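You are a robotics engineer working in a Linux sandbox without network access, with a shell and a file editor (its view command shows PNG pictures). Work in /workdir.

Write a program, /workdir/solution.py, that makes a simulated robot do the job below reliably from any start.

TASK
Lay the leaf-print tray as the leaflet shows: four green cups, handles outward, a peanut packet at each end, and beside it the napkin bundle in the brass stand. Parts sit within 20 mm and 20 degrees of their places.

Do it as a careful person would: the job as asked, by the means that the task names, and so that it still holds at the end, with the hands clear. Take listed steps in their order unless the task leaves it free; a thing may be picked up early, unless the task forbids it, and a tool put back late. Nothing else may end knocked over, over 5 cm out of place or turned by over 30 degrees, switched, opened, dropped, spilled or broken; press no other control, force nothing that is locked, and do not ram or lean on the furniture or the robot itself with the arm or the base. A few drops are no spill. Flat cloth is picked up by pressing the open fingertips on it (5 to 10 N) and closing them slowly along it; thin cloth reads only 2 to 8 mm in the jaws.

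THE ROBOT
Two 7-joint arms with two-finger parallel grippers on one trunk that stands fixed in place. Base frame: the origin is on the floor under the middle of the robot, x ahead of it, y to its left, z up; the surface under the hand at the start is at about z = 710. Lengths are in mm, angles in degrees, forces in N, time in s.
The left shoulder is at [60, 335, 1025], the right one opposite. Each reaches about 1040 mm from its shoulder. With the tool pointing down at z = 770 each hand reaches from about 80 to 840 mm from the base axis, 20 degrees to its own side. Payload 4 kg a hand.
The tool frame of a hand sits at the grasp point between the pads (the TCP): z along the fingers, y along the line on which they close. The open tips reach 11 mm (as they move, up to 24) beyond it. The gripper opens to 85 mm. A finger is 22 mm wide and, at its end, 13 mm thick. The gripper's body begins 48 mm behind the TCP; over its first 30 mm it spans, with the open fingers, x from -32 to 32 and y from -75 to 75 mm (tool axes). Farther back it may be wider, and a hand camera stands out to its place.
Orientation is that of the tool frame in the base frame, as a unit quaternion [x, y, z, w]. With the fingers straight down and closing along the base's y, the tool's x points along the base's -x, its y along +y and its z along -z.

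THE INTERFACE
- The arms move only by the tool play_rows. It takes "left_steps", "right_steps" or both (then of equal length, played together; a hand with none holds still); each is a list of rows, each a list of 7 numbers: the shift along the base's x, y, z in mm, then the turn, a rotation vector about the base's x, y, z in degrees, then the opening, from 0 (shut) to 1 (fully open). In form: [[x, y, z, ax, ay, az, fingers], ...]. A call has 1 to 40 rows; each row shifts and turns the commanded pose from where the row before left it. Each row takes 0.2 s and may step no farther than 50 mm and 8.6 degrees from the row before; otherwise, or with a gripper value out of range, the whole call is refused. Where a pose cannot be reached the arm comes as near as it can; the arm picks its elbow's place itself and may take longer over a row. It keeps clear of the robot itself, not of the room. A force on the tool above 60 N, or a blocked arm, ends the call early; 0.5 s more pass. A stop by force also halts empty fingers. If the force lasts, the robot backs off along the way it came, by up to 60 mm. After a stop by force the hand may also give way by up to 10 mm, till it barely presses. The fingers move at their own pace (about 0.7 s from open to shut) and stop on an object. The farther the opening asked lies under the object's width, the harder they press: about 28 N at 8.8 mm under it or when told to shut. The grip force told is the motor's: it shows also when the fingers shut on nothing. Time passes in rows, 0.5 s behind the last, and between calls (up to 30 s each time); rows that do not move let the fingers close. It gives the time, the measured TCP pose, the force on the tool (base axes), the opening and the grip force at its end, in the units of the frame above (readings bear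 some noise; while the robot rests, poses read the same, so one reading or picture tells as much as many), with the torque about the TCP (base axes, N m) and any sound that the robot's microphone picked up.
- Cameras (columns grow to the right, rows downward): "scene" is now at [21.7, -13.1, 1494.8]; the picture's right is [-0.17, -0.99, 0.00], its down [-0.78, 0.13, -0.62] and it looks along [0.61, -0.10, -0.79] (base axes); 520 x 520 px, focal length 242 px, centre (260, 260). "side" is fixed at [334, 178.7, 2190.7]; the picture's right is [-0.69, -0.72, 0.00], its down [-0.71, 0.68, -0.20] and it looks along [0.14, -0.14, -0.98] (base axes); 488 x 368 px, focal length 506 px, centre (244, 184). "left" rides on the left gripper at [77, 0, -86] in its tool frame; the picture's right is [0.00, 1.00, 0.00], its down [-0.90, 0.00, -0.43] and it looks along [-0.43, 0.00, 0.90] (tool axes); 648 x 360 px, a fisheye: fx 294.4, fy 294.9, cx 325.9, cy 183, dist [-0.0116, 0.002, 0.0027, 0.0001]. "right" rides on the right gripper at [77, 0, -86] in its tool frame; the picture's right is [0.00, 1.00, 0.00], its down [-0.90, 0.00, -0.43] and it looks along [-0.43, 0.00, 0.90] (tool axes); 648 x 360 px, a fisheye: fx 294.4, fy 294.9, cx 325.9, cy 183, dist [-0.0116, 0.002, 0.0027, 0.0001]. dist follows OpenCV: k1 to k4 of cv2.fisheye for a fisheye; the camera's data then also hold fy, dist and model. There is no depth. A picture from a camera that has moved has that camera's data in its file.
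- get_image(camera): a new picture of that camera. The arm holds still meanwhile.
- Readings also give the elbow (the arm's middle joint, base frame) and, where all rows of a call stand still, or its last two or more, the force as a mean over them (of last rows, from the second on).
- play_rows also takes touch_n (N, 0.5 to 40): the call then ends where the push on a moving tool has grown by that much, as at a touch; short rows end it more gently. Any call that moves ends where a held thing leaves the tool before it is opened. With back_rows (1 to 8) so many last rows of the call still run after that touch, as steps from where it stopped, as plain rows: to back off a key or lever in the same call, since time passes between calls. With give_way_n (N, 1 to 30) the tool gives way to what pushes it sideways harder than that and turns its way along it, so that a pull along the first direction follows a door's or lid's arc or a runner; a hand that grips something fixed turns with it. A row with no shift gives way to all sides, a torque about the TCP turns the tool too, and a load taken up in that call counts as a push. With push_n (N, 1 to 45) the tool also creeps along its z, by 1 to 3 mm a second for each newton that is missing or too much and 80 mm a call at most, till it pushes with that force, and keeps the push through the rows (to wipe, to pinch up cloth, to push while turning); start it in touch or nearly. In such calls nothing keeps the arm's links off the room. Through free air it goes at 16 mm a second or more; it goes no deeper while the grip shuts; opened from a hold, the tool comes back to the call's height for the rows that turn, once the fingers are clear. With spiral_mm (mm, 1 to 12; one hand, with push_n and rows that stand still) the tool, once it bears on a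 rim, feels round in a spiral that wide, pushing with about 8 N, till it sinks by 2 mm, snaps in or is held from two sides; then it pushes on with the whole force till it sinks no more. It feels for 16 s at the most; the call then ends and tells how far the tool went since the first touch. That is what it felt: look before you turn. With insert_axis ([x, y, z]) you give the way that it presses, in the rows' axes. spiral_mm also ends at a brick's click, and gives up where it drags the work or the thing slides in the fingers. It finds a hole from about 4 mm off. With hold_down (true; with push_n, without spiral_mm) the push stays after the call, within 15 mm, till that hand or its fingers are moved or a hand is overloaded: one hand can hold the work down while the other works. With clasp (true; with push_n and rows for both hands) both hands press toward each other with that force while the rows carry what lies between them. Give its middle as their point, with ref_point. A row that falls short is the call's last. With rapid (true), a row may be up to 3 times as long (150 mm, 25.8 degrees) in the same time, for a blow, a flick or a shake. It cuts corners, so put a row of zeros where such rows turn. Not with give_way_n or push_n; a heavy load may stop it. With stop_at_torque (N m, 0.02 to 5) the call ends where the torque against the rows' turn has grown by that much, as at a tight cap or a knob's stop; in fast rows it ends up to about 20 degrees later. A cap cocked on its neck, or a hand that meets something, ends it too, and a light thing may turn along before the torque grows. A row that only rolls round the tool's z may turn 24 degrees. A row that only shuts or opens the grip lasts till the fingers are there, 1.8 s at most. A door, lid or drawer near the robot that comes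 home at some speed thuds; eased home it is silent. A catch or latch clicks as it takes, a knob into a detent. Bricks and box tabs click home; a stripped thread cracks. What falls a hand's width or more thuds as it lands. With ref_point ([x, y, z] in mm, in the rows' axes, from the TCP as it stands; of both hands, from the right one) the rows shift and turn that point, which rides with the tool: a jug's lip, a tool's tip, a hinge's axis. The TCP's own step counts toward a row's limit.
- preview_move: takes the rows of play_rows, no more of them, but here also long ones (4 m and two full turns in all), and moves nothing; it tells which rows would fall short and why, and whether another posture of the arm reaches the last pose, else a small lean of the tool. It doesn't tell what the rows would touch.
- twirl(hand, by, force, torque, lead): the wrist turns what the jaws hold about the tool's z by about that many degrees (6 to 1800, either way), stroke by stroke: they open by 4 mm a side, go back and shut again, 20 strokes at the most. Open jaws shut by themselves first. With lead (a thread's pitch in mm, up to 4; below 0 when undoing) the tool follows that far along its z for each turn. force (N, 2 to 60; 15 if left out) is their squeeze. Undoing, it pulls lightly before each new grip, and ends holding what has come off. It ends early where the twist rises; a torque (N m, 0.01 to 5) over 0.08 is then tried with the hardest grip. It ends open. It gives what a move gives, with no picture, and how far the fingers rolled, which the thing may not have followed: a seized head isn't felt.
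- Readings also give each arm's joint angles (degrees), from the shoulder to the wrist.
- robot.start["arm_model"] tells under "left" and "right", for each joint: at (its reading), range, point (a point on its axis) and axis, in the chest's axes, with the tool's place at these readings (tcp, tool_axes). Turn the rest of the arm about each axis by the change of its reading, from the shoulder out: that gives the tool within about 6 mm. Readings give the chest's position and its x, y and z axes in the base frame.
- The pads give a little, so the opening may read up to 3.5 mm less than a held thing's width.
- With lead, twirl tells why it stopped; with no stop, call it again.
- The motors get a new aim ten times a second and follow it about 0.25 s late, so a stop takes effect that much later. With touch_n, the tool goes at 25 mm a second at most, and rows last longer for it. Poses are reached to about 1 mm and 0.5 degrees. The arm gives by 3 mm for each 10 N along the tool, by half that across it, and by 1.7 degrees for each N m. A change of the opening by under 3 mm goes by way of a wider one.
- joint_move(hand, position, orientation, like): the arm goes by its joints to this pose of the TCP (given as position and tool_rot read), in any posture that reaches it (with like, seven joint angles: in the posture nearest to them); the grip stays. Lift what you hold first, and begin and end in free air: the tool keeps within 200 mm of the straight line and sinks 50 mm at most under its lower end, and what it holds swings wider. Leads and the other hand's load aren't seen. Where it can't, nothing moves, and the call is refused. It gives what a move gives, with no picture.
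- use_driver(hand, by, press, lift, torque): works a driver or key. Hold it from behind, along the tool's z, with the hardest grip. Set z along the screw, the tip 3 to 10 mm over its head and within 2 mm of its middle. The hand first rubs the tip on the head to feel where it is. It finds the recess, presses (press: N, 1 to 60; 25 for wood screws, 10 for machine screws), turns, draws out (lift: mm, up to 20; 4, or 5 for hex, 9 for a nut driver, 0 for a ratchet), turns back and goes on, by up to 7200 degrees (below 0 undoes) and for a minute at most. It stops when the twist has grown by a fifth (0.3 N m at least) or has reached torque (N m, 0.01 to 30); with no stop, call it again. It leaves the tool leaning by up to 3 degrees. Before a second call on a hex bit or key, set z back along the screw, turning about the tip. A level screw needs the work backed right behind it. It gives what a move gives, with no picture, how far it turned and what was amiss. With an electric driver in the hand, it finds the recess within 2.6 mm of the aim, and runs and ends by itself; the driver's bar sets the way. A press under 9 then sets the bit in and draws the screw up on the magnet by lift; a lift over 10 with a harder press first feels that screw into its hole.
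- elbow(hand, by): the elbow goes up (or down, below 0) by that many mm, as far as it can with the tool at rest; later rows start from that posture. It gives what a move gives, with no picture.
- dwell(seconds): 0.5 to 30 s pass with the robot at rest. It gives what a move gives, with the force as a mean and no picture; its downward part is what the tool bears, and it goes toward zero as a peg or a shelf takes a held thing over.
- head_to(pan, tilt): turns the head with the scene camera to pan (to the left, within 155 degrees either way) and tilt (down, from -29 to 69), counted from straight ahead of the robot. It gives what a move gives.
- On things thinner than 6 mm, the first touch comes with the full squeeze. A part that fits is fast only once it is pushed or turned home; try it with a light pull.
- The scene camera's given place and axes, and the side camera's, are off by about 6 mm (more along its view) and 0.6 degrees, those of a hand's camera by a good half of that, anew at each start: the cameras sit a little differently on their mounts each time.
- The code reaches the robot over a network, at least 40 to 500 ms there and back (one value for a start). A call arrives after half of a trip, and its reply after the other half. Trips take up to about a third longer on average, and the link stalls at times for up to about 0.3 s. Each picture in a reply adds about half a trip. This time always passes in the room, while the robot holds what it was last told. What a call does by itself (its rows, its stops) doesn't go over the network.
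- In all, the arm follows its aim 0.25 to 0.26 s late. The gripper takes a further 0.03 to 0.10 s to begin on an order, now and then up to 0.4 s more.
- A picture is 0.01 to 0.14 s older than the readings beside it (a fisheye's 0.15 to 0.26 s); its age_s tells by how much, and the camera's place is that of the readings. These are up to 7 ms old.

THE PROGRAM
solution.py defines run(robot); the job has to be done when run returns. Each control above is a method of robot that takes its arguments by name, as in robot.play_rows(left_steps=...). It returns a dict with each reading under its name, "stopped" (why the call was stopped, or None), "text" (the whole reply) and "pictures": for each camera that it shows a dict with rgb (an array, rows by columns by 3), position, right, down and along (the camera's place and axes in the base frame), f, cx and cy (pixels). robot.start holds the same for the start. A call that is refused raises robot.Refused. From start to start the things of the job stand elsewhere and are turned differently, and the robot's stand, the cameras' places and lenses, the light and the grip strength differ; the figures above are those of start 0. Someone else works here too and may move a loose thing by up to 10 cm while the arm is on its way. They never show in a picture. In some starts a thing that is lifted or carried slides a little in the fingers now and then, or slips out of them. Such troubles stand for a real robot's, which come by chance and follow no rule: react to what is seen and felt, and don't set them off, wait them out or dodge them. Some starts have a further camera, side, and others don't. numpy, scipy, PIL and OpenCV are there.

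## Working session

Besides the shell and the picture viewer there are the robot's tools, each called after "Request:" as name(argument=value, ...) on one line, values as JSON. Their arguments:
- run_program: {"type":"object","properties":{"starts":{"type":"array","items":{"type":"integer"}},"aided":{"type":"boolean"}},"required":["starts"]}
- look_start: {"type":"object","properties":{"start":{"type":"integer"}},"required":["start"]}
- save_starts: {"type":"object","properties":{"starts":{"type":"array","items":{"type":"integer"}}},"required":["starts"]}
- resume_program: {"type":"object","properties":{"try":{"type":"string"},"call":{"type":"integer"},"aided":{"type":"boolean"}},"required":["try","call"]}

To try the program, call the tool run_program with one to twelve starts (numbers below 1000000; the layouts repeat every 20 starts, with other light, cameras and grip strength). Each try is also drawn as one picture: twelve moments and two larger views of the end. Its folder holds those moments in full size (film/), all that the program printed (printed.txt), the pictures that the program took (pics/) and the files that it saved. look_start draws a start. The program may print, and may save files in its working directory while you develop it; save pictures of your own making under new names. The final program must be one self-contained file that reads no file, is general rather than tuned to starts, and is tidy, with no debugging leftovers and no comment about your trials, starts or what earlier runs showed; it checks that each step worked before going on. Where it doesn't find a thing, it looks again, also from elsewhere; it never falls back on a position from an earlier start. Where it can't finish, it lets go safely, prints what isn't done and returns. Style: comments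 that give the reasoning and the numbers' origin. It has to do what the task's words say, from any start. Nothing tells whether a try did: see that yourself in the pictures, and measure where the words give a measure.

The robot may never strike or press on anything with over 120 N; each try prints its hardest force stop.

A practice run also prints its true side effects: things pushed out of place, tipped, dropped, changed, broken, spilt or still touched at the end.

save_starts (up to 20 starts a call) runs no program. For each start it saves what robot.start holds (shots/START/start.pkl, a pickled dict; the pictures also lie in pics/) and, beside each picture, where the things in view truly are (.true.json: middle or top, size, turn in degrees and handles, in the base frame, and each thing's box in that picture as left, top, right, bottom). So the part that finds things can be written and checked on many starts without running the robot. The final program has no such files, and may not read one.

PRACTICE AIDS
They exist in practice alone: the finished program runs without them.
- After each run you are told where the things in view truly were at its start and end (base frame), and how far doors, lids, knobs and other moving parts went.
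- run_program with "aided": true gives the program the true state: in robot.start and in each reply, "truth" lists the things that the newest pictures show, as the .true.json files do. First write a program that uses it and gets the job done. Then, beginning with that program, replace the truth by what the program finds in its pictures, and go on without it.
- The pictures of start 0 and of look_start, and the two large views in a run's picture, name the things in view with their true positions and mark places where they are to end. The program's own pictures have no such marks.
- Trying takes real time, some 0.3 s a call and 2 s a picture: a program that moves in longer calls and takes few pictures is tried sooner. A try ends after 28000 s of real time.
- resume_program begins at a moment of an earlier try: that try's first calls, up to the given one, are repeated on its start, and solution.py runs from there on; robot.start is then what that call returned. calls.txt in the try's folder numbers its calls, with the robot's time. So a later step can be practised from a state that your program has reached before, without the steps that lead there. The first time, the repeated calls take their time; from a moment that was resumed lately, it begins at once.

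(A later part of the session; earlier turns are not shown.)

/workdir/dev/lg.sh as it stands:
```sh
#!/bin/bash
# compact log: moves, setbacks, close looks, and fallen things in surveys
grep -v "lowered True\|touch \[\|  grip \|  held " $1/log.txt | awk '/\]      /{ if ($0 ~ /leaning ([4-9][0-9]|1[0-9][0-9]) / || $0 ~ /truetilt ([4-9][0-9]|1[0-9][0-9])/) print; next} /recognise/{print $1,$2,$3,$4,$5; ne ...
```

```bash
cd /workdir && cat src/d_arms.py dev/x6.py dev/wrap_light.py
```

```text
# ----------------------------------------------------------------------------------------------
# The arms
# ----------------------------------------------------------------------------------------------

SIDES = {'left': 1, 'right': -1}
# Link lengths from the arm model: shoulder to elbow, elbow to wrist, wrist to TCP.
UPPER_ARM, FOREARM, HAND = 420.8, 314.4, 309.5
# The wrist can be 243 to 735 mm from the shoulder; the elbow is kept off both its ends.
NEAR, FAR = 270, 722


def shoulder(hand):
    return np.array([60, 335 * SIDES[hand], 1025.0])


def pointing(bearing, pitch):
    """The tool's axes when it leans `pitch` from straight down toward `bearing`, camera on top."""
    return turn(bearing * Z) @ turn(-pitch * Y) @ np.diag([1., -1, -1])


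def postures(hand, tools):
    """Joint angles with the elbow straight up, for an array of tool poses, and the arm's stretch.

    The wrist has two solutions; they come along the first axis, joint 6 positive, then negative.
    """
    to_wrist = tools[..., :3, 3] - HAND * tools[..., :3, 2] - shoulder(hand)
    stretch = np.linalg.norm(to_wrist, axis=-1)
    d = np.clip(stretch, UPPER_ARM - FOREARM + 1, UPPER_ARM + FOREARM - 1)
    bearing = np.arctan2(to_wrist[..., 1], to_wrist[..., 0])
    lift = (np.arccos(to_wrist[..., 2] / stretch)
            - np.arccos((UPPER_ARM ** 2 + d ** 2 - FOREARM ** 2) / (2 * UPPER_ARM * d)))
    bend = np.pi - np.arccos((UPPER_ARM ** 2 + FOREARM ** 2 - d ** 2) / (2 * UPPER_ARM * FOREARM))
    forearm = Rotation.from_euler('ZY', np.c_[bearing.ravel(), (lift + bend).ravel()]).as_matrix()
    m = np.swapaxes(forearm.reshape(d.shape + (3, 3)), -1, -2) @ tools[..., :3, :3] * (-1, -1, 1)
    side, solutions = SIDES[hand], []
    for s in (1, -1):
        solutions.append(np.stack([
            -side * bearing, lift, 0 * lift, bend,
            side * np.arctan2(s * m[..., 1, 2], s * m[..., 0, 2]),
            s * np.arccos(np.clip(m[..., 2, 2], -1, 1)),
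            side * np.arctan2(s * m[..., 2, 1], -s * m[..., 2, 0])], -1))
    return np.degrees(solutions), stretch


def strain(hand, paths):
    """How awkward paths of tool poses (path, step, 4, 4) are for an arm; infinite out of reach.

    Also returns the posture to begin each in. Along a path the wrist either keeps to one of its
    solutions or bends straight through from one to the other.
    """
    joints, stretch = postures(hand, paths)
    straight = np.where(abs(joints[0, ..., 4:5]) <= 90, joints[0], joints[1])
    joints = np.concatenate([joints, straight[None]])
    roll, bend, twist = joints[..., 4], joints[..., 5], joints[..., 6]
    swing = (abs(np.diff(roll)) + abs(np.diff(twist))).max(-1, initial=0)
    # Each ramp rises to 1 as a joint, or the arm's stretch, nears its end.
    cost = (ramp(np.maximum(abs(roll), abs(twist)), 110, 170).max(-1) + ramp(swing, 40, 120)
            + ramp(abs(bend), 90, 112).max(-1) + ramp(stretch, FAR - 30, FAR).max(-1)
            + ramp(stretch, NEAR + 80, NEAR).max(-1) + 0.2 * abs(roll).mean(-1) / 90)
    # The wrist's joints end at 175, 117 and 175 degrees.
    limits = ((abs(roll) > 168) | (abs(bend) > 112) | (abs(twist) > 168) | (abs(joints[..., 0]) > 100)
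              | (stretch < NEAR) | (stretch > FAR)).any(-1) | (swing > 170)
    cost[limits] = np.inf
    which = cost.argmin(0)
    return cost.min(0), joints[which, np.arange(len(paths)), 0]


def rows_between(a, b, opening, step):
    """Rows along the straight way from pose a to b, eased at both ends so that nothing swings."""
    shift, rotation = b[:3, 3] - a[:3, 3], turn_between(a, b)
    # A row may turn 8.6 degrees; slow rows turn slowly too.
    count = max(np.linalg.norm(shift) / step, np.linalg.norm(rotation) / min(7, step))
    shares = np.ones(max(1, math.ceil(count)))
    if step > 10:
        shares = np.r_[0.25, 0.6, shares[1:], 0.6, 0.25]
    return [[*map(float, shift * s), *map(float, rotation * s), opening / FULL_OPENING]
            for s in shares / shares.sum()]


class Arms:
    """Moves the arms and keeps their latest readings."""

    def __init__(self, robot):
        self.robot = robot
        self.readings = robot.start
        self.opening = dict.fromkeys(SIDES, FULL_OPENING)   # as last ordered
        self.holding = False                                # only one hand works at a time

    def tool(self, hand):
        return pose(self.readings[hand + '_position'],
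                    Rotation.from_quat(self.readings[hand + '_tool_rot']).as_matrix())

    def width(self, hand):
        return self.readings[hand + '_gripper_width']

    def play(self, hand, rows, **options):
        """Plays rows, 40 to a call. Returns why they were stopped, or None."""
        for first in range(0, len(rows), 40):
            self.readings = self.robot.play_rows(**{hand + '_steps': rows[first:first + 40]}, **options)
            if self.readings['stopped']:
                self.holding &= 'left the tool' not in self.readings['stopped']
                return self.readings['stopped']
        return None

    def still(self, hand, count):
        return [[0.0] * 6 + [self.opening[hand] / FULL_OPENING]] * count

    def go(self, hand, *way, step=35):
        """Moves straight from pose to pose and lets the arm settle. Returns why it stopped, or None."""
        rows = []
        for a, b in zip((self.tool(hand),) + way, way):
            rows += rows_between(a, b, self.opening[hand], step)
        return self.play(hand, rows + self.still(hand, 2))

    def feel(self, hand, target, force, step):
        """Moves slowly toward a pose; stops at a touch. Returns why it stopped, or None."""
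        rows = rows_between(self.tool(hand), target, self.opening[hand], step)
        return self.play(hand, rows, touch_n=force)

    def can_follow(self, hand, way):
        """Whether the arm, from its present posture, reaches every pose on a way."""
        rows = []
        for a, b in zip([self.tool(hand)] + way, way):
            rows.append([*map(float, b[:3, 3] - a[:3, 3]), *map(float, turn_between(a, b)), 1.0])
        return 'fall short' not in self.robot.preview_move(**{hand + '_steps': rows})['text']

    def swing(self, hand, target, posture=None):
        """Takes an empty hand to a pose in free air by its joints, in a known good posture."""
        if posture is None:
            posture = strain(hand, target[None, None])[1][0]
        try:
            self.readings = self.robot.joint_move(
                hand=hand, position=target[:3, 3].tolist(), like=posture.tolist(),
                orientation=Rotation.from_matrix(target[:3, :3]).as_quat().tolist())
        except self.robot.Refused:
            return False
        return not self.readings['stopped']

    def set_fingers(self, hand, opening):
        self.opening[hand] = float(np.clip(opening, 0, FULL_OPENING))
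        return self.play(hand, self.still(hand, 3))


# ---- experiment: puts packets in awkward places, then does the packets' step
MAXBAD,MAXCLOCK=12,2200
_lay=Job.lay_tray; _play=Arms.play
def play(A,h,rows,**o):
    r=_play(A,h,rows,**o)
    if 'push_n' in o: log('   pushed',A.tool(h)[:3,3],np.array(A.readings[h+'_force']),r)
    return r
Arms.play=play
def lay(J):
    del STEPS[:-1]
    J.scene.tray=J.find_tray(); J.survey(False); sc=J.scene
    rng=np.random.default_rng(int(time.time()*1000)%2**31); u=rng.uniform
    def case(k,other):
        B,T=upright(sc.board.T),upright(sc.tray.T); flip=rng.choice([0,180])
        if k=='endlean': return B@pose((u(-30,40),265+u(8,20),0),turn((flip+u(-10,10))*Z))
        if k=='endflat': return B@pose((u(-30,40),265+29,0),turn(flip*Z))
        if k=='sidelean': return B@pose((95+u(8,20),u(50,200),0),turn((flip+90+u(-10,10))*Z))
        if k=='sideflat': return B@pose((95+29,u(50,200),0),turn((flip+90)*Z))
        if k=='pair': return upright(other.T)@pose((u(-15,15),rng.choice([-58,58]),0),turn(flip*Z))
        if k=='rim': return T@pose((u(-85,-60),u(-100,100),0),turn((flip+90+u(-10,10))*Z))
        if k=='bytray': return T@pose((-122,u(-100,100),0),turn((flip+90)*Z))
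    kinds=list(rng.permutation(['endlean','endflat','sidelean','sideflat','pair','rim','bytray']))
    for rnd in range(3):
        for c in sc.of_kind('packet'):
            k=kinds.pop() if kinds else 'endlean'; m=None; other=[p for p in sc.of_kind('packet') if p is not c]
            for _ in range(25):
                T0=sc.resting('packet',case(k,other[0] if other else c))
                if not J.planner.is_free(c,T0,1): continue
                for lift in (0,6,12,20):
                    T=shifted(T0,lift*Z); m=J.planner.move(c,c.T,T,J.planner.tightness(c,c.T)+J.planner.tightness(c,T))
                    if m: break
                if m: break
            log('CASE',k,bool(m))
            if not m: continue
            _mv(J,m,0)
            try:
                if m.hand not in J.mount_error: J.look_at_tray(m.hand)
                J.pick(m); J.carry(m); J.arms.go(m.hand,m.goal@m.grasp,step=8); J.let_go(m)
            except Setback as e: print('sabotage',e); J.give_up(m)
        log('SABOTAGE DONE'); J.moves_made=[]; J.stubborn=set()
        _lay(J); print(rnd,J.undone())
Job.lay_tray=lay

# ---- development wrapper: logs and records, changes nothing
import pickle, time, traceback
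np.set_printoptions(precision=1, suppress=True, linewidth=200)
NAMES={'green cup':'cup','peanut packet':'packet','brass napkin stand':'stand','napkin bundle':'bundle','leaf-print serving tray':'tray','snack board':'board'}
SHOTS=[]; LOG=open('log.txt','w'); JOB=[]
def log(*a): print(f"[{JOB[0].arms.readings['clock']:.0f} p{len(SHOTS)-1}]",*a,file=LOG,flush=True)
def vs_truth(th, shots):
    c=[t for s in shots for t in (s['truth'] or []) if NAMES.get(t['name'])==th.kind and 'centre' in t]
    if not c: return ''
    bc=apply(th.T,{'cup':(10,0,31.5),'packet':(0,0,9.5),'stand':(0,0,34),'bundle':(0,0,52.5),'tray':(0,0,8.5),'board':(0,0,17)}[th.kind])
    t=min(c,key=lambda t:np.linalg.norm(bc-t['centre']))
    dy=wrap(yaw_of(th.T)-t.get('yaw',0)-(90 if th.kind in('packet','tray','board') else 0))
    if th.kind in('stand','bundle','tray','board'): dy=wrap(2*dy)/2
    return f"err {bc-t['centre']} yaw {dy:.0f} truetilt {t.get('tilt')}"
class DevStop(BaseException): pass
class Spy:
    def __init__(s, r): s.r=r; s.start=r.start; s.Refused=r.Refused
    def __getattr__(s, n):
        f=getattr(s.r,n)
        def g(**k):
            try: out=f(**k)
            except s.Refused as e: log('REFUSED',n,str(e)[:200]); raise
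            if n=='get_image':
                h=k['camera']; J=JOB[0]; t=J.arms.tool(h)
                SHOTS.append(dict(out['pictures'][h],hand=h,truth=out.get('truth'),tcp=(t[:3,3],t[:3,:3]),width=J.arms.width(h),things=[(x.kind,x.T.copy()) for x in J.scene.things]))
            elif n=='preview_move':
                if 'fall short' in out['text']: log('preview',out['text'][:300])
            elif out.get('stopped'):
                h='left' if 'left_steps' in k or k.get('hand')=='left' else 'right'
                log('   stop',n,out['stopped'].split('; the comm')[0].replace('the force on the tool changed by as much as was asked','touch')[11:110],np.array(out[h+'_position']),np.array(out[h+'_force']))
            if n not in('get_image','preview_move'):
                for l in out['text'].split('\n'):
                    if 'sound' in l or 'heard' in l or 'short' in l: log('   text',l[:200])
            return out
        return g
def after(cls,name,fn):
    old=getattr(cls,name)
    def new(self,*a,**k):
        t0=time.process_time()
        try: out=old(self,*a,**k)
        except Setback as e: log('   failed',name,f'q{LASTQ[0]:.2f}'); raise
        fn(self,out,time.process_time()-t0,*a); return out
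    setattr(cls,name,new)
def _rec(J,out,dt,views):
    log('recognise',out,f'{dt:.0f}s',J.mount_error)
    for t in J.scene.things: log('    ',t,f'q{t.quality:.2f}',vs_truth(t,SHOTS[-len(views):]))
after(Job,'recognise',_rec)
def _mv(J,m,dt,*a):
    if m:
        tool=m.start@m.grasp
        log(f'MOVE {m.part} -> {m.goal[:3,3]} yaw {yaw_of(m.goal):.0f} tip {tilt_of(m.goal):.0f} | {m.hand} pitch {180-tilt_of(tool):.0f} tcp {m.grasp[:3,3]} cost {m.cost:.1f} room {J.scene.hand_room(m.part,np.array([tool,m.goal@m.grasp]))} {dt:.0f}s'+(' SLIDE' if m.slides else ''))
after(Job,'next_move',_mv)
_fit=fit; LASTQ=[0]
def fit(*a,**k):
    r=_fit(*a,**k); LASTQ[0]=r.quality; return r
after(Job,'locate',lambda J,o,dt,p,v,d: log('   close',p,f'q{LASTQ[0]:.2f}',vs_truth(p,SHOTS[-1:])))
after(Job,'pick',lambda J,o,dt,m: log('   grip',J.arms.width(m.hand),np.array(J.arms.readings[m.hand+'_force']),J.arms.readings[m.hand+'_moment']))
after(Job,'lower',lambda J,o,dt,m: log('   lowered',o,round(J.arms.tool(m.hand)[2,3]-(m.goal@m.grasp)[2,3],1)))
def _sur(J,o,dt,v,pl,p):
    if J.arms.holding: log('   held',p,vs_truth(p,SHOTS[-1:]))
after(Job,'check_surroundings',_sur)
_make=Job.make; BAD=[]
def make(J,m):
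    if len(BAD)>=MAXBAD or J.arms.readings['clock']>MAXCLOCK: raise DevStop('dev stop')
    try: _make(J,m)
    except Setback as e: BAD.append(1); log('SETBACK',e); raise
Job.make=make
MAXBAD,MAXCLOCK=99,99999
_init=Job.__init__
def init(self,r): _init(self,r); JOB.append(self)
Job.__init__=init
_lt=Job.lay_tray
def _lay_tray(J):
    try: _lt(J)
    except Exception: print(traceback.format_exc()[-700:]); raise
Job.lay_tray=_lay_tray
_run=run
def run(robot):
    try: _run(Spy(robot))
    except DevStop: print('dev stop')
    except Exception: print(traceback.format_exc()[-500:])
    finally:
        J=JOB[0]
        print('clock',J.arms.readings['clock'],'pics',len(SHOTS))
```

```bash
cd /workdir && W=150 bash dev/lg.sh runs/030_start14 | grep -v recognise | cut -c1-150 | head -90
```

```text
[60 p7] CASE sideflat True
[60 p7] MOVE packet at (644, 84, 718) t -3 l 0 -> [699.5 -6.7 714. ] yaw -90 tip 0 | left pitch 24 cost 3.9 room [18.4 6. ] 0s
[102 p12] close packet at (644, 84, 718) t -3 l 0 q0.59 err [-0.7 0.7 -0.5] yaw 0 truetilt 0
[129 p13] CASE bytray True
[129 p13] MOVE packet at (662, 209, 716) t 9 l 15 -> [ 742.4 -214.2 728. ] yaw 91 tip 0 | right pitch 52 cost 5.2 room [ 4.4 11.2] 0s
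[146 p14] close packet at (662, 209, 716) t 9 l 15 q0.77 err [-1.4 1. 2.6] yaw -1 truetilt 16
[155 p14] failed pick q0.77
[157 p14] SABOTAGE DONE
[196 p20] MOVE packet at (662, 209, 716) t 9 l 15 -> [677. 235.5 716.5] yaw 9 tip 15 | right pitch 35 cost 1.3 room [82. 82.] 1s SLIDE
[205 p21] close packet at (662, 209, 716) t 9 l 15 q0.72 err [-3.4 -1. 2.6] yaw -0 truetilt 15
[218 p21] pushed [670.6 240.4 756.2] [-0.2 -0.9 1.9] None
[224 p22] close packet at (678, 241, 710) t 9 l 0 q0.78 err [-0.6 0.9 -0.5] yaw 0 truetilt 0
[224 p22] MOVE packet at (678, 241, 710) t 9 l 0 -> [859.6 -6. 714. ] yaw 1 tip 0 | right pitch 42 cost 1.3 room [22. 14.] 2s
[236 p23] close packet at (678, 241, 710) t 9 l 0 q0.78 err [-0.6 0.9 -0.5] yaw 0 truetilt 0
[244 p23] failed pick q0.78
[245 p23] SETBACK no hold of the packet
[274 p28] MOVE packet at (652, 334, 710) t 9 l 0 -> [ 864.7 -234. 714. ] yaw 1 tip 0 | right pitch 58 cost 2.2 room [22. 12.] 2s
[288 p29] close packet at (652, 334, 710) t 9 l 0 q0.76 err [-0.7 -0.3 -0.5] yaw -1 truetilt 0
[323 p31] close packet at (865, -234, 714) t 1 l 0 q0.72 err [-1.3 0. -0.5] yaw 0 truetilt 0
[323 p31] MOVE packet at (700, -7, 714) t -90 l 0 -> [859.6 -6. 719.8] yaw 1 tip 8 | left pitch 33 cost 4.4 room [ 6. 11.1] 1s
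[337 p32] close packet at (700, -7, 714) t -90 l 0 q0.67 err [0.5 1.3 3.5] yaw 0 truetilt 2
[345 p32] failed pick q0.48
[347 p32] SETBACK no hold of the packet
[380 p37] MOVE packet at (700, -7, 714) t -90 l 0 -> [859.6 -6. 714. ] yaw 1 tip 0 | left pitch 42 cost 4.7 room [ 6. 14.] 6s
[397 p38] close packet at (700, -7, 714) t -90 l 0 q0.63 err [0.5 3.3 3.5] yaw 0 truetilt 2
[405 p38] failed pick q0.41
[408 p38] SETBACK no hold of the packet
[440 p43] MOVE packet at (699, -10, 713) t -89 l 0 -> [724. 32.9 712.9] yaw -89 tip 0 | left pitch 15 cost 2.3 room [ 4.1 40.8] 1s SLIDE
[452 p44] close packet at (699, -10, 713) t -89 l 0 q0.62 err [-0. 2.6 2.4] yaw -0 truetilt 2
[467 p44] pushed [728.5 28.7 755.8] [ 0.6 -0.4 3.1] None
[472 p45] close packet at (722, 30, 710) t -89 l 0 q0.71 err [-0.9 3.1 -1.5] yaw 0 truetilt 0
[472 p45] MOVE packet at (722, 30, 710) t -89 l 0 -> [859.6 -6. 728. ] yaw 1 tip 15 | left pitch 33 cost 2.9 room [ 9.8 12.5] 1s
[482 p46] close packet at (722, 30, 710) t -89 l 0 q0.68 err [-0.9 3.1 -1.5] yaw 0 truetilt 0
[511 p48] close packet at (860, -6, 714) t 1 l 0 q0.71 err [-2.4 -1. -0.5] yaw 1 truetilt 0
[544 p53] CASE rim True
[544 p53] MOVE packet at (865, -234, 714) t 1 l 0 -> [ 793.4 -148.5 728. ] yaw 83 tip 0 | right pitch 58 cost 2.8 room [12. 13.4] 0s
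[561 p54] close packet at (865, -234, 714) t 1 l 0 q0.74 err [-1.3 0. -0.5] yaw 0 truetilt 0
[587 p55] CASE pair False
[587 p55] SABOTAGE DONE
[796 p81] CASE sidelean True
[796 p81] MOVE packet at (862, -4, 714) t -0 l 0 -> [679.1 102.4 718. ] yaw 85 tip 0 | right pitch 42 cost 2.6 room [11.3 14.6] 0s
[832 p82] close packet at (862, -4, 714) t -0 l 0 q0.67 err [-0. 0.8 -0.5] yaw -0 truetilt 0
[858 p83] CASE endflat False
[858 p83] SABOTAGE DONE
[908 p89] MOVE packet at (680, 103, 716) t 87 l 17 -> [636.3 128.2 716.3] yaw 87 tip 17 | right pitch 28 cost 1.4 room [39.9 44.8] 2s SLIDE
[919 p90] close packet at (680, 103, 716) t 87 l 17 q0.60 err [0.3 0.2 1.4] yaw -0 truetilt 18
[933 p90] pushed [644.2 131.4 763.4] [-0.1 0.3 8.5] None
[939 p91] close packet at (644, 127, 718) t 87 l 0 q0.65 err [ 0.2 -1.2 -0.5] yaw -0 truetilt 0
[939 p91] MOVE packet at (644, 127, 718) t 87 l 0 -> [ 868.6 -234.4 728. ] yaw 2 tip 15 | right pitch 33 cost 1.8 room [ 9.9 12.5] 3s
[956 p92] close packet at (644, 127, 718) t 87 l 0 q0.62 err [ 0.2 -1.2 -0.5] yaw -0 truetilt 0
[993 p94] close packet at (869, -234, 714) t 2 l 0 q0.65 err [-0.4 2.6 -0.5] yaw 0 truetilt 0
```

```bash
cd /workdir && W=150 bash dev/lg.sh runs/030_start3 | grep -v recognise | cut -c1-150 | head -90; diff tmp/src_029/f_job.py src/f_job.py; diff tmp/src_029/e_plan.py src/e_plan.py | head -80
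```

```text
[55 p7] CASE endlean True
[55 p7] MOVE packet at (523, 105, 718) t 3 l 0 -> [551.6 151.8 718. ] yaw -9 tip 0 | right pitch 12 cost 0.3 room [10. 10.] 0s
[65 p8] close packet at (523, 105, 718) t 3 l 0 q0.57 err [-1.8 -1.8 -0.5] yaw -0 truetilt 0
[88 p9] CASE bytray True
[88 p9] MOVE packet at (523, 21, 718) t -2 l 0 -> [687.3 -88.1 728. ] yaw -89 tip 0 | left pitch 58 cost 4.3 room [ 4.9 15.9] 0s
[135 p14] close packet at (523, 21, 718) t -2 l 0 q0.53 err [-1.8 -1.7 -0.5] yaw -0 truetilt 0
[166 p15] SABOTAGE DONE
[203 p21] MOVE packet at (552, 152, 716) t -3 l 18 -> [526.7 109.1 716.5] yaw -3 tip 18 | right pitch 12 cost 0.9 room [99. 78.5] 1s SLIDE
[212 p22] close packet at (552, 152, 716) t -3 l 18 q0.72 err [-2.4 -1.6 1.5] yaw -1 truetilt 19
[226 p22] pushed [525.7 122.2 763. ] [-0.5 0.1 4.1] None
[231 p23] close packet at (527, 117, 718) t -2 l 0 q0.64 err [-1.1 -1. -0.5] yaw 0 truetilt 0
[231 p23] MOVE packet at (684, -89, 712) t -89 l 0 -> [669.1 -62.9 712.4] yaw -89 tip 0 | right pitch 15 cost 1.0 room [16.3 19. ] 1s SLIDE
[241 p24] close packet at (684, -89, 712) t -89 l 0 q0.64 err [-0.9 0.1 0.9] yaw -0 truetilt 0
[253 p24] pushed [676. -61.7 755.6] [ 0.9 -1.2 4.4] None
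[258 p25] close packet at (675, -63, 710) t -90 l 0 q0.69 err [-1.3 -1. -1.5] yaw 0 truetilt 2
[258 p25] MOVE packet at (675, -63, 710) t -90 l 0 -> [674.7 -33. 710. ] yaw -90 tip 0 | right pitch 15 cost 0.6 room [22.2 35.8] 2s SLIDE
[268 p26] close packet at (675, -63, 710) t -90 l 0 q0.64 err [-1.3 -1. -1.5] yaw 0 truetilt 2
[279 p26] pushed [678.2 -29.9 755.9] [ 0.3 -0.1 3.2] None
[284 p27] close packet at (675, -33, 710) t -90 l 0 q0.67 err [-1.3 -2. -1.5] yaw 1 truetilt 3
[284 p27] MOVE packet at (527, 117, 718) t -2 l 0 -> [ 813.4 -286.5 714. ] yaw 1 tip 0 | right pitch 24 cost 1.1 room [21.9 15.5] 2s
[297 p28] close packet at (527, 117, 718) t -2 l 0 q0.63 err [-1.1 -1. -0.5] yaw 0 truetilt 0
[328 p30] close packet at (811, -290, 714) t 1 l 0 q0.73 err [-2.8 -1.8 -0.5] yaw 0 truetilt 0
[328 p30] MOVE packet at (675, -33, 710) t -90 l 0 -> [809. -58.6 714. ] yaw 1 tip 0 | left pitch 33 cost 3.0 room [20.6 14.8] 1s
[340 p31] close packet at (675, -33, 710) t -90 l 0 q0.62 err [-1.3 -2. -1.5] yaw 1 truetilt 3
[368 p33] close packet at (809, -59, 714) t 1 l 0 q0.68 err [ 1. -0.6 -0.5] yaw -1 truetilt 0
[399 p38] CASE pair True
[399 p38] MOVE packet at (811, -290, 714) t 1 l 0 -> [ 805.6 -116.7 734. ] yaw 1 tip 0 | right pitch 24 cost 2.2 room [9.2 6.5] 0s
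[407 p39] close packet at (811, -290, 714) t 1 l 0 q0.74 err [-2.8 -1.8 -0. ] yaw 0 truetilt 0
[430 p40] CASE sidelean False
[430 p40] SABOTAGE DONE
[476 p46] MOVE packet at (807, -122, 714) t -0 l 0 -> [ 791.6 -148.1 714. ] yaw -0 tip 0 | right pitch 30 cost 0.7 room [ 3.4 17.4] 1s SLIDE
[485 p47] close packet at (807, -122, 714) t -0 l 0 q0.69 err [-1.4 -2.1 -0.5] yaw -0 truetilt 0
[496 p47] pushed [ 794.1 -148.6 759.7] [-0.6 0.1 5.7] None
[501 p48] close packet at (792, -148, 715) t -0 l 0 q0.67 err [-5.4 -1.1 0.1] yaw 1 truetilt 0
[501 p48] MOVE packet at (792, -148, 715) t -0 l 0 -> [ 814.1 -286.8 714. ] yaw 1 tip 0 | right pitch 24 cost 1.1 room [16.5 15.5] 1s
[508 p49] close packet at (792, -148, 715) t -0 l 0 q0.69 err [-5.4 -1.1 0.1] yaw 1 truetilt 0
[508 p49] failed check_surroundings q0.29
[508 p49] failed pick q0.29
[508 p49] SETBACK the tray is not where it was
[533 p54] MOVE packet at (795, -148, 714) t -1 l 0 -> [ 820.7 -163.2 714. ] yaw -1 tip 0 | right pitch 30 cost 0.7 room [ 4.9 15.5] 1s SLIDE
[542 p55] close packet at (795, -148, 714) t -1 l 0 q0.70 err [-2.3 -1.2 -0.5] yaw 0 truetilt 0
[554 p55] pushed [ 818.5 -163.2 759.9] [-1.3 -0.7 3.8] None
[559 p56] close packet at (821, -163, 714) t -1 l 0 q0.69 err [-2.3 -1.2 -0.3] yaw 0 truetilt 0
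[559 p56] MOVE packet at (821, -163, 714) t -1 l 0 -> [ 808.8 -304.7 714. ] yaw 2 tip 0 | right pitch 24 cost 1.1 room [14.4 15.5] 1s
[566 p57] close packet at (821, -163, 714) t -1 l 0 q0.69 err [-2.3 -1.2 -0.3] yaw 0 truetilt 0
[566 p57] failed check_surroundings q0.40
[566 p57] failed pick q0.40
[566 p57] SETBACK the tray is not where it was
[592 p62] MOVE packet at (821, -163, 714) t -1 l 0 -> [ 817.7 -312.6 714. ] yaw 1 tip 0 | right pitch 33 cost 2.3 room [ 6.1 14.8] 1s
[600 p63] close packet at (821, -163, 714) t -1 l 0 q0.69 err [-2.3 -1.2 -0.5] yaw 0 truetilt 0
[626 p65] close packet at (818, -313, 714) t 1 l 0 q0.71 err [-2.3 -0.6 -0.5] yaw 0 truetilt 0
[652 p70] CASE rim True
[652 p70] MOVE packet at (818, -313, 714) t 1 l 0 -> [ 739.3 -259.7 726.6] yaw -89 tip 0 | right pitch 24 cost 2.9 room [15.5 70.9] 0s
[662 p71] close packet at (818, -313, 714) t 1 l 0 q0.72 err [-2.3 -0.6 -0.5] yaw 0 truetilt 0
[685 p72] CASE sideflat True
[685 p72] MOVE packet at (810, -85, 714) t 1 l 0 -> [648.2 16.3 714. ] yaw -90 tip 0 | left pitch 42 cost 4.7 room [15.5 6. ] 0s
[703 p73] close packet at (810, -85, 714) t 1 l 0 q0.67 err [-1.7 -2.5 -0.5] yaw -0 truetilt 0
[728 p74] SABOTAGE DONE
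[764 p80] MOVE packet at (648, 16, 714) t -90 l 0 -> [813. -84. 719.8] yaw 1 tip 8 | left pitch 33 cost 4.1 room [ 7.5 11.1] 3s
[777 p81] close packet at (648, 16, 714) t -90 l 0 q0.61 err [-1.8 1.3 3.9] yaw -1 truetilt 2
[784 p81] failed pick q0.55
[786 p81] SETBACK no hold of the packet
[817 p86] MOVE packet at (648, 13, 711) t -90 l 0 -> [674.1 -2. 711.5] yaw -90 tip 0 | right pitch 15 cost 0.6 room [53.4 62.2] 2s SLIDE
[826 p87] close packet at (648, 13, 711) t -90 l 0 q0.66 err [-0.9 -0. 1. ] yaw -0 truetilt 2
[839 p87] pushed [679.5 2.9 756. ] [-0.4 0.5 4. ] None
[844 p88] close packet at (674, -2, 710) t -90 l 0 q0.69 err [-1.9 -1. -1.5] yaw -0 truetilt 0
[844 p88] MOVE packet at (674, -2, 710) t -90 l 0 -> [813. -84. 728.] yaw 1 tip 15 | left pitch 33 cost 3.0 room [10. 12.5] 2s
[858 p89] close packet at (674, -2, 710) t -90 l 0 q0.64 err [-1.9 -1. -1.5] yaw -0 truetilt 0
[885 p91] close packet at (813, -84, 714) t 1 l 0 q0.68 err [-1. -2. -0.5] yaw 0 truetilt 0
51,61d50
< def less_rolled(T):
<     """The pose by which to grasp a packet that leans sideways, as it does over the board's edge.
< 
<     Leaning with it by over 10 degrees, the hand would put a finger into the table. The pads reach
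<     4 mm below the packet's edges, so they still catch both if the hand leans up to 11 degrees less.
<     """
<     roll = math.degrees(math.asin(T[2, 1]))
<     back = -math.copysign(np.clip(abs(roll) - 10, 0, 11), roll)
<     return T @ pose(MIDDLE['packet'], turn(back * X)) @ pose(-MIDDLE['packet'])
< 
< 
200,201d188
<             elif part.kind == 'packet':
<                 part.T = less_rolled(part.T)
273c260,261
<     def pick(self, move):
---
>     def approach(self, move, way):
>         """Takes the hand over the part for a close look. Returns the pose in which to take hold of it."""
277c265
<                 and arms.can_follow(hand, [tool, *self.planner.carry(move), move.goal @ move.grasp])):
---
>                 and arms.can_follow(hand, [tool, *way, move.goal @ move.grasp])):
287c275,294
<         tool = move.start @ move.grasp
---
>         return move.start @ move.grasp
> 
>     def slide(self, move):
>         """Draws a part along under the shut fingertips, whose pads cling better than the table does."""
>         arms, hand, part = self.arms, move.hand, move.part
>         tool = self.approach(move, [])
>         arms.set_fingers(hand, 0)
>         arms.go(hand, shifted(tool, 30 * Z))
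>         early = arms.feel(hand, shifted(tool, 7 * Z), 3, 4)   # then slowly, as in setting down
>         if early or not arms.feel(hand, shifted(tool, -8 * Z), 2.5, 1.2):
>             raise Setback(f'the {part.kind} is not as high as it looked')
>         arms.play(hand, rows_between(tool, move.goal @ move.grasp, 0, 3), push_n=4)
>         arms.go(hand, hovering(arms.tool(hand)), step=12)
>         arms.set_fingers(hand, FULL_OPENING)
>         part.T = self.scene.resting(part.kind, upright(move.goal))
>         self.locate(part, self.picture(hand), 8)
> 
>     def pick(self, move):
>         arms, hand, part = self.arms, move.hand, move.part
>         tool = self.approach(move, self.planner.carry(move))
377,379c384,385
<             self.pick(move)
<             self.carry(move)
<             self.set_down(move)
---
>             for action in [self.slide] if move.slides else [self.pick, self.carry, self.set_down]:
>                 action(move)
425a432
>                     or kind == 'packet' and cheapest(map(planner.slide, parts))
56a57,67
> @functools.cache
> def presses(kind):
>     """The tool poses, in a part's own frame, with the shut fingertips on its top, and a cost for each."""
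>     top, tools, costs = SOLIDS[kind][0][1][2] * Z, [], []
>     for bearing, pitch in itertools.product(range(0, 360, 45), (0, 15, 30, 45)):
>         axes = pointing(bearing, pitch)
>         tools.append(pose(top + 11 * np.sign(pitch) * axes[:, 0] - tip_reach(0) * axes[:, 2], axes))
>         costs.append((pitch / 60) ** 2)
>     return np.array(tools), np.array(costs)
> 
> 
151c162
<     """One pick and place: which hand takes the part how, and where it sets it down."""
---
>     """One pick and place, or one slide: which hand takes the part how, and where it leaves it."""
153c164
<     def __init__(self, part, start, goal, hand, index, posture, cost):
---
>     def __init__(self, part, start, goal, hand, grasp, posture, cost):
155,156c166,167
<         self.index, self.posture, self.cost = index, posture, cost
<         self.grasp = grasps(part.kind)[0][index]
---
>         self.grasp, self.posture, self.cost = grasp, posture, cost
>         self.slides = False
187,189c198,200
<     def move(self, part, start, goal, costs):
<         """The best move from start to goal, given what each grasp costs at the two ends."""
<         tools, own_costs = grasps(part.kind)
---
>     def move(self, part, start, goal, costs, holds=grasps):
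>         """The best move from start to goal, given what each hold costs at the two ends."""
>         tools, own_costs = holds(part.kind)
207c218
<                 moves.append(Move(part, start, goal, hand, indices[best], posture[best], total[best]))
---
>                 moves.append(Move(part, start, goal, hand, tools[indices[best]], posture[best], total[best]))
278a290,320
> 
>     def slide(self, packet):
>         """The best move that slides a packet to where it is easy to grasp, if it is not there now.
> 
>         The pads have to get under its seams, 9.5 mm up. Beside the 8 mm board one of them cannot,
>         and where the packet leans sideways off the board's edge the lower one barely does.
>         """
>         def pick(T):
>             return self.move(packet, T, T, self.tightness(packet, T))
> 
>         scene, tools, moves = self.scene, presses('packet')[0], []
>         tries = sum(old.slides and gap(old.start, packet.T)[0] < 15 for old in self.failed)
>         leans = abs(packet.T[2, 1]) > math.sin(math.radians(6))
>         # Higher up it lies on another part, which the push could upset.
>         if tries > 1 or packet.T[2, 3] > TABLE_Z + 18 or not leans and pick(packet.T):
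>             return None
>         for length, bearing in itertools.product((30, 50), range(0, 360, 30)):
>             goal = shifted(packet.T, turn(bearing * Z) @ X * length)
>             end = scene.resting('packet', upright(goal))
>             # It goes to level ground, not uphill, and not toward the table's edge close behind the board.
>             if (np.ptp(scene.ground(apply(end, part_points('packet')))) < 2 and end[2, 3] < goal[2, 3] + 2
>                     and local(scene.board.T, end[:3, 3])[0] > -70 and self.is_free(packet, end, 3)
>                     and self.is_free(packet, between(packet.T, end, 0.5), 0)):
>                 room = np.min([scene.room(carried(T @ tools, hand_points(0)), [packet])
>                                for T in (packet.T, end)], 0)
>                 move = self.move(packet, packet.T, goal, np.where(room > 5, 0, np.inf), presses)
>                 then = move and pick(end)
>                 if then:
>                     move.slides, move.cost = True, move.cost + then.cost + length / 100
>                     moves.append(move)
>         return cheapest(moves)
```

```bash
cd /workdir && cat dev/x5.py; cat dev/lg.sh; cat dev/ed.py; cat dev/chk.py; cat dev/t14.py
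```

```text
# ---- experiment: lets parts go at random moments of the carry
MAXBAD,MAXCLOCK=14,2600
RNG=np.random.default_rng(int(time.time()*1000)%2**31); DROPS={'cup':3,'stand':2,'packet':3,'bundle':0}; PLAN=[None]
_carry=Job.carry; _ml=Job.move_load
def carry(J,m):
    PLAN[0]=None
    if DROPS[m.part.kind] and RNG.random()<.6:
        w=[J.arms.tool(m.hand)]+J.planner.carry(m); tot=gap(w[0],w[1])[0]*2+sum(gap(a,b)[0] for a,b in zip(w[1:],w[2:]))
        PLAN[0]=RNG.uniform(0,tot)
    _carry(J,m)
def ml(J,m,target,step):
    if PLAN[0] is not None:
        rows=rows_between(J.arms.tool(m.hand),target,J.arms.opening[m.hand],step)
        for k,r in enumerate(rows):
            PLAN[0]-=np.linalg.norm(r[:3])*(2 if step==15 else 1)
            if PLAN[0]<0:
                o=(GRIP_WIDTH[m.part.kind]+7)/85; rows=rows[:k]+[r[:6]+[o] for r in rows[k:k+3]]+[[0.]*6+[o]]*3
                J.arms.play(m.hand,rows); J.arms.opening[m.hand]=o*85; J.arms.holding=False; DROPS[m.part.kind]-=1; PLAN[0]=None
                log('   DROP',m.part.kind,(J.arms.tool(m.hand)@np.linalg.inv(m.grasp))[:3,3]); J.check_grip(m)
    _ml(J,m,target,step)
Job.carry=carry; Job.move_load=ml
#!/bin/bash
# compact log: moves, setbacks, close looks, and fallen things in surveys
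grep -v "lowered True\|touch \[\|  grip \|  held " $1/log.txt | awk '/\]      /{ if ($0 ~ /leaning ([4-9][0-9]|1[0-9][0-9]) / || $0 ~ /truetilt ([4-9][0-9]|1[0-9][0-9])/) print; next} /recognise/{print $1,$2,$3,$4,$5; next} {print}' | sed 's/, turned/ t/; s/, leaning/ l/; s/ tcp \[[^]]*\]//; s/  */ /g' | cut -c1-${W:-170}
def sub(f,a,b):
    s=open(f).read(); assert s.count(a)==1,(f,s.count(a),a); open(f,'w').write(s.replace(a,b))
def cut(f,a,b,new):
    s=open(f).read(); i=s.index(a); j=s.index(b,i) if b else len(s); open(f,'w').write(s[:i]+new+s[j:])
A,B,C,D,E,F=['src/'+n+'.py' for n in 'a_head b_shapes c_vision d_arms e_plan f_job'.split()]; W='dev/wrap.py'
# usage: lines "start  c x y yaw (x4)  p x y yaw (x2)  s x y yaw  b x y yaw"
import sys,math,numpy as np
TR={12:(762,-172),13:(912,-22),14:(862,-122),15:(862,-72),16:(912,-122),17:(862,-72),18:(762,-72),19:(862,-172),5:(912,-72),8:(862,-122),3:(812,-172),9:(712,-72)}
a=math.radians(1.5); R=np.array([[math.cos(a),-math.sin(a)],[math.sin(a),math.cos(a)]])
for l in sys.stdin:
    v=list(map(float,l.split())); st=int(v[0]); P=np.array(v[1:]).reshape(-1,3)
    t=np.array(TR.get(st%20) or (round((P[:4,0].mean()-12)/50)*50+12,round((P[:4,1].mean()+22)/50)*50-22),float)
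    G=[[(49,39,0),(49,-39,0),(-49,39,180),(-49,-39,180)]]*4+[[(0,112,-90),(0,-112,-90)]]*2+[[(0,-264,0)]]*2
    out=[]
    for i,(p,g) in enumerate(zip(P,G)):
        d,y=min((np.linalg.norm(p[:2]-t-R@q[:2]),abs((p[2]-1.5-q[2]+(180 if i<4 else 90))%(360 if i<4 else 180)-(180 if i<4 else 90))) for q in map(np.array,g)); out.append((d,y))
    print(st,t,'worst %.1f mm %.0f deg'%tuple(np.max(out,0)),' '.join('%.0f'%d for d,_ in out))
exec(open('dev/vt.py').read())
from cam import load
CA=np.array([[0,1,0],[-0.9026,0,-0.4305],[-0.4305,0,0.9026]]).T
def pics(run):
    out={}
    for f in sorted(glob.glob(run+'/pics/*_right.png')+glob.glob(run+'/pics/*_left.png')):
        n=f.split('/')[-1][:-4]
        if not n.startswith('000'): out[n]=f
    return out
def view(f,white,err):
    c=load(f); A=np.array([c[k] for k in('right','down','along')]).T; R=Rotation.from_matrix(A@CA.T).as_matrix()
    return View(c,white,err,pose(c['position']-R@CAMERA,R),85)
def job(run):
    P=pics(run); names=list(P); white=white_of(load(P[names[0]])['rgb'])
    J=Job.__new__(Job); J.scene=Scene(); J.planner=Planner(J.scene,{'right':0,'left':1}); J.moves_made=[]; J.stubborn=set()
    v=[view(P[n],white,np.zeros(6)) for n in names[:8]]
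    J.scene.tray=next(t for t in (refine(g,v[:1],()) for g in itertools.islice(guesses("tray",v[:1],(750,-100)),3)) if t.quality>SEEN)
    err=calibrate(v[1:5],J.scene.tray); [x.mount(err) for x in v]; J.recognise(v[1:8]); J.moves_made=["x"]; J.stubborn=set()
    J.first=list(J.scene.parts)
    def V(a,b): return [view(P[n],white,err) for n in names if a<=int(n[:3])<=b and 'right' in n]
    return J,V
def laid(J,kinds=('cup','stand','bundle')):
    sc=J.scene; sc.parts=[p for p in sc.parts if p.kind not in kinds]
    for k,pl in STEPS:
        for p in pl if k in kinds else ():
            t=Thing(k,goals_for(sc,k,p)[0][0]); t.handle_known=True; sc.parts.append(t)
def desc(J,m):
    if not m: return 'no move'
    tool=m.start@m.grasp; way=J.planner.carry(m)
    return f'{m.part} -> {m.goal[:3,3]} yaw {yaw_of(m.goal):.0f} tip {tilt_of(m.goal):.0f} | {m.hand} pitch {180-tilt_of(tool):.0f} tcp {m.grasp[:3,3]} cost {m.cost:.1f} room {J.scene.hand_room(m.part,np.array([tool,m.goal@m.grasp]))} h {(way[0]@np.linalg.inv(m.grasp))[2,3]-710:.0f} n{len(way)}'
def scene_job(f):
    J=Job.__new__(Job); J.scene=Scene(); J.planner=Planner(J.scene,{'right':0,'left':1}); J.moves_made=["x"]; J.stubborn=set()
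    for k,T in pickle.load(open(f,'rb')):
        t=Thing(k,T); t.handle_known=True
        if k in FLAT: setattr(J.scene,k,t)
        else: J.scene.parts.append(t)
    return J
```

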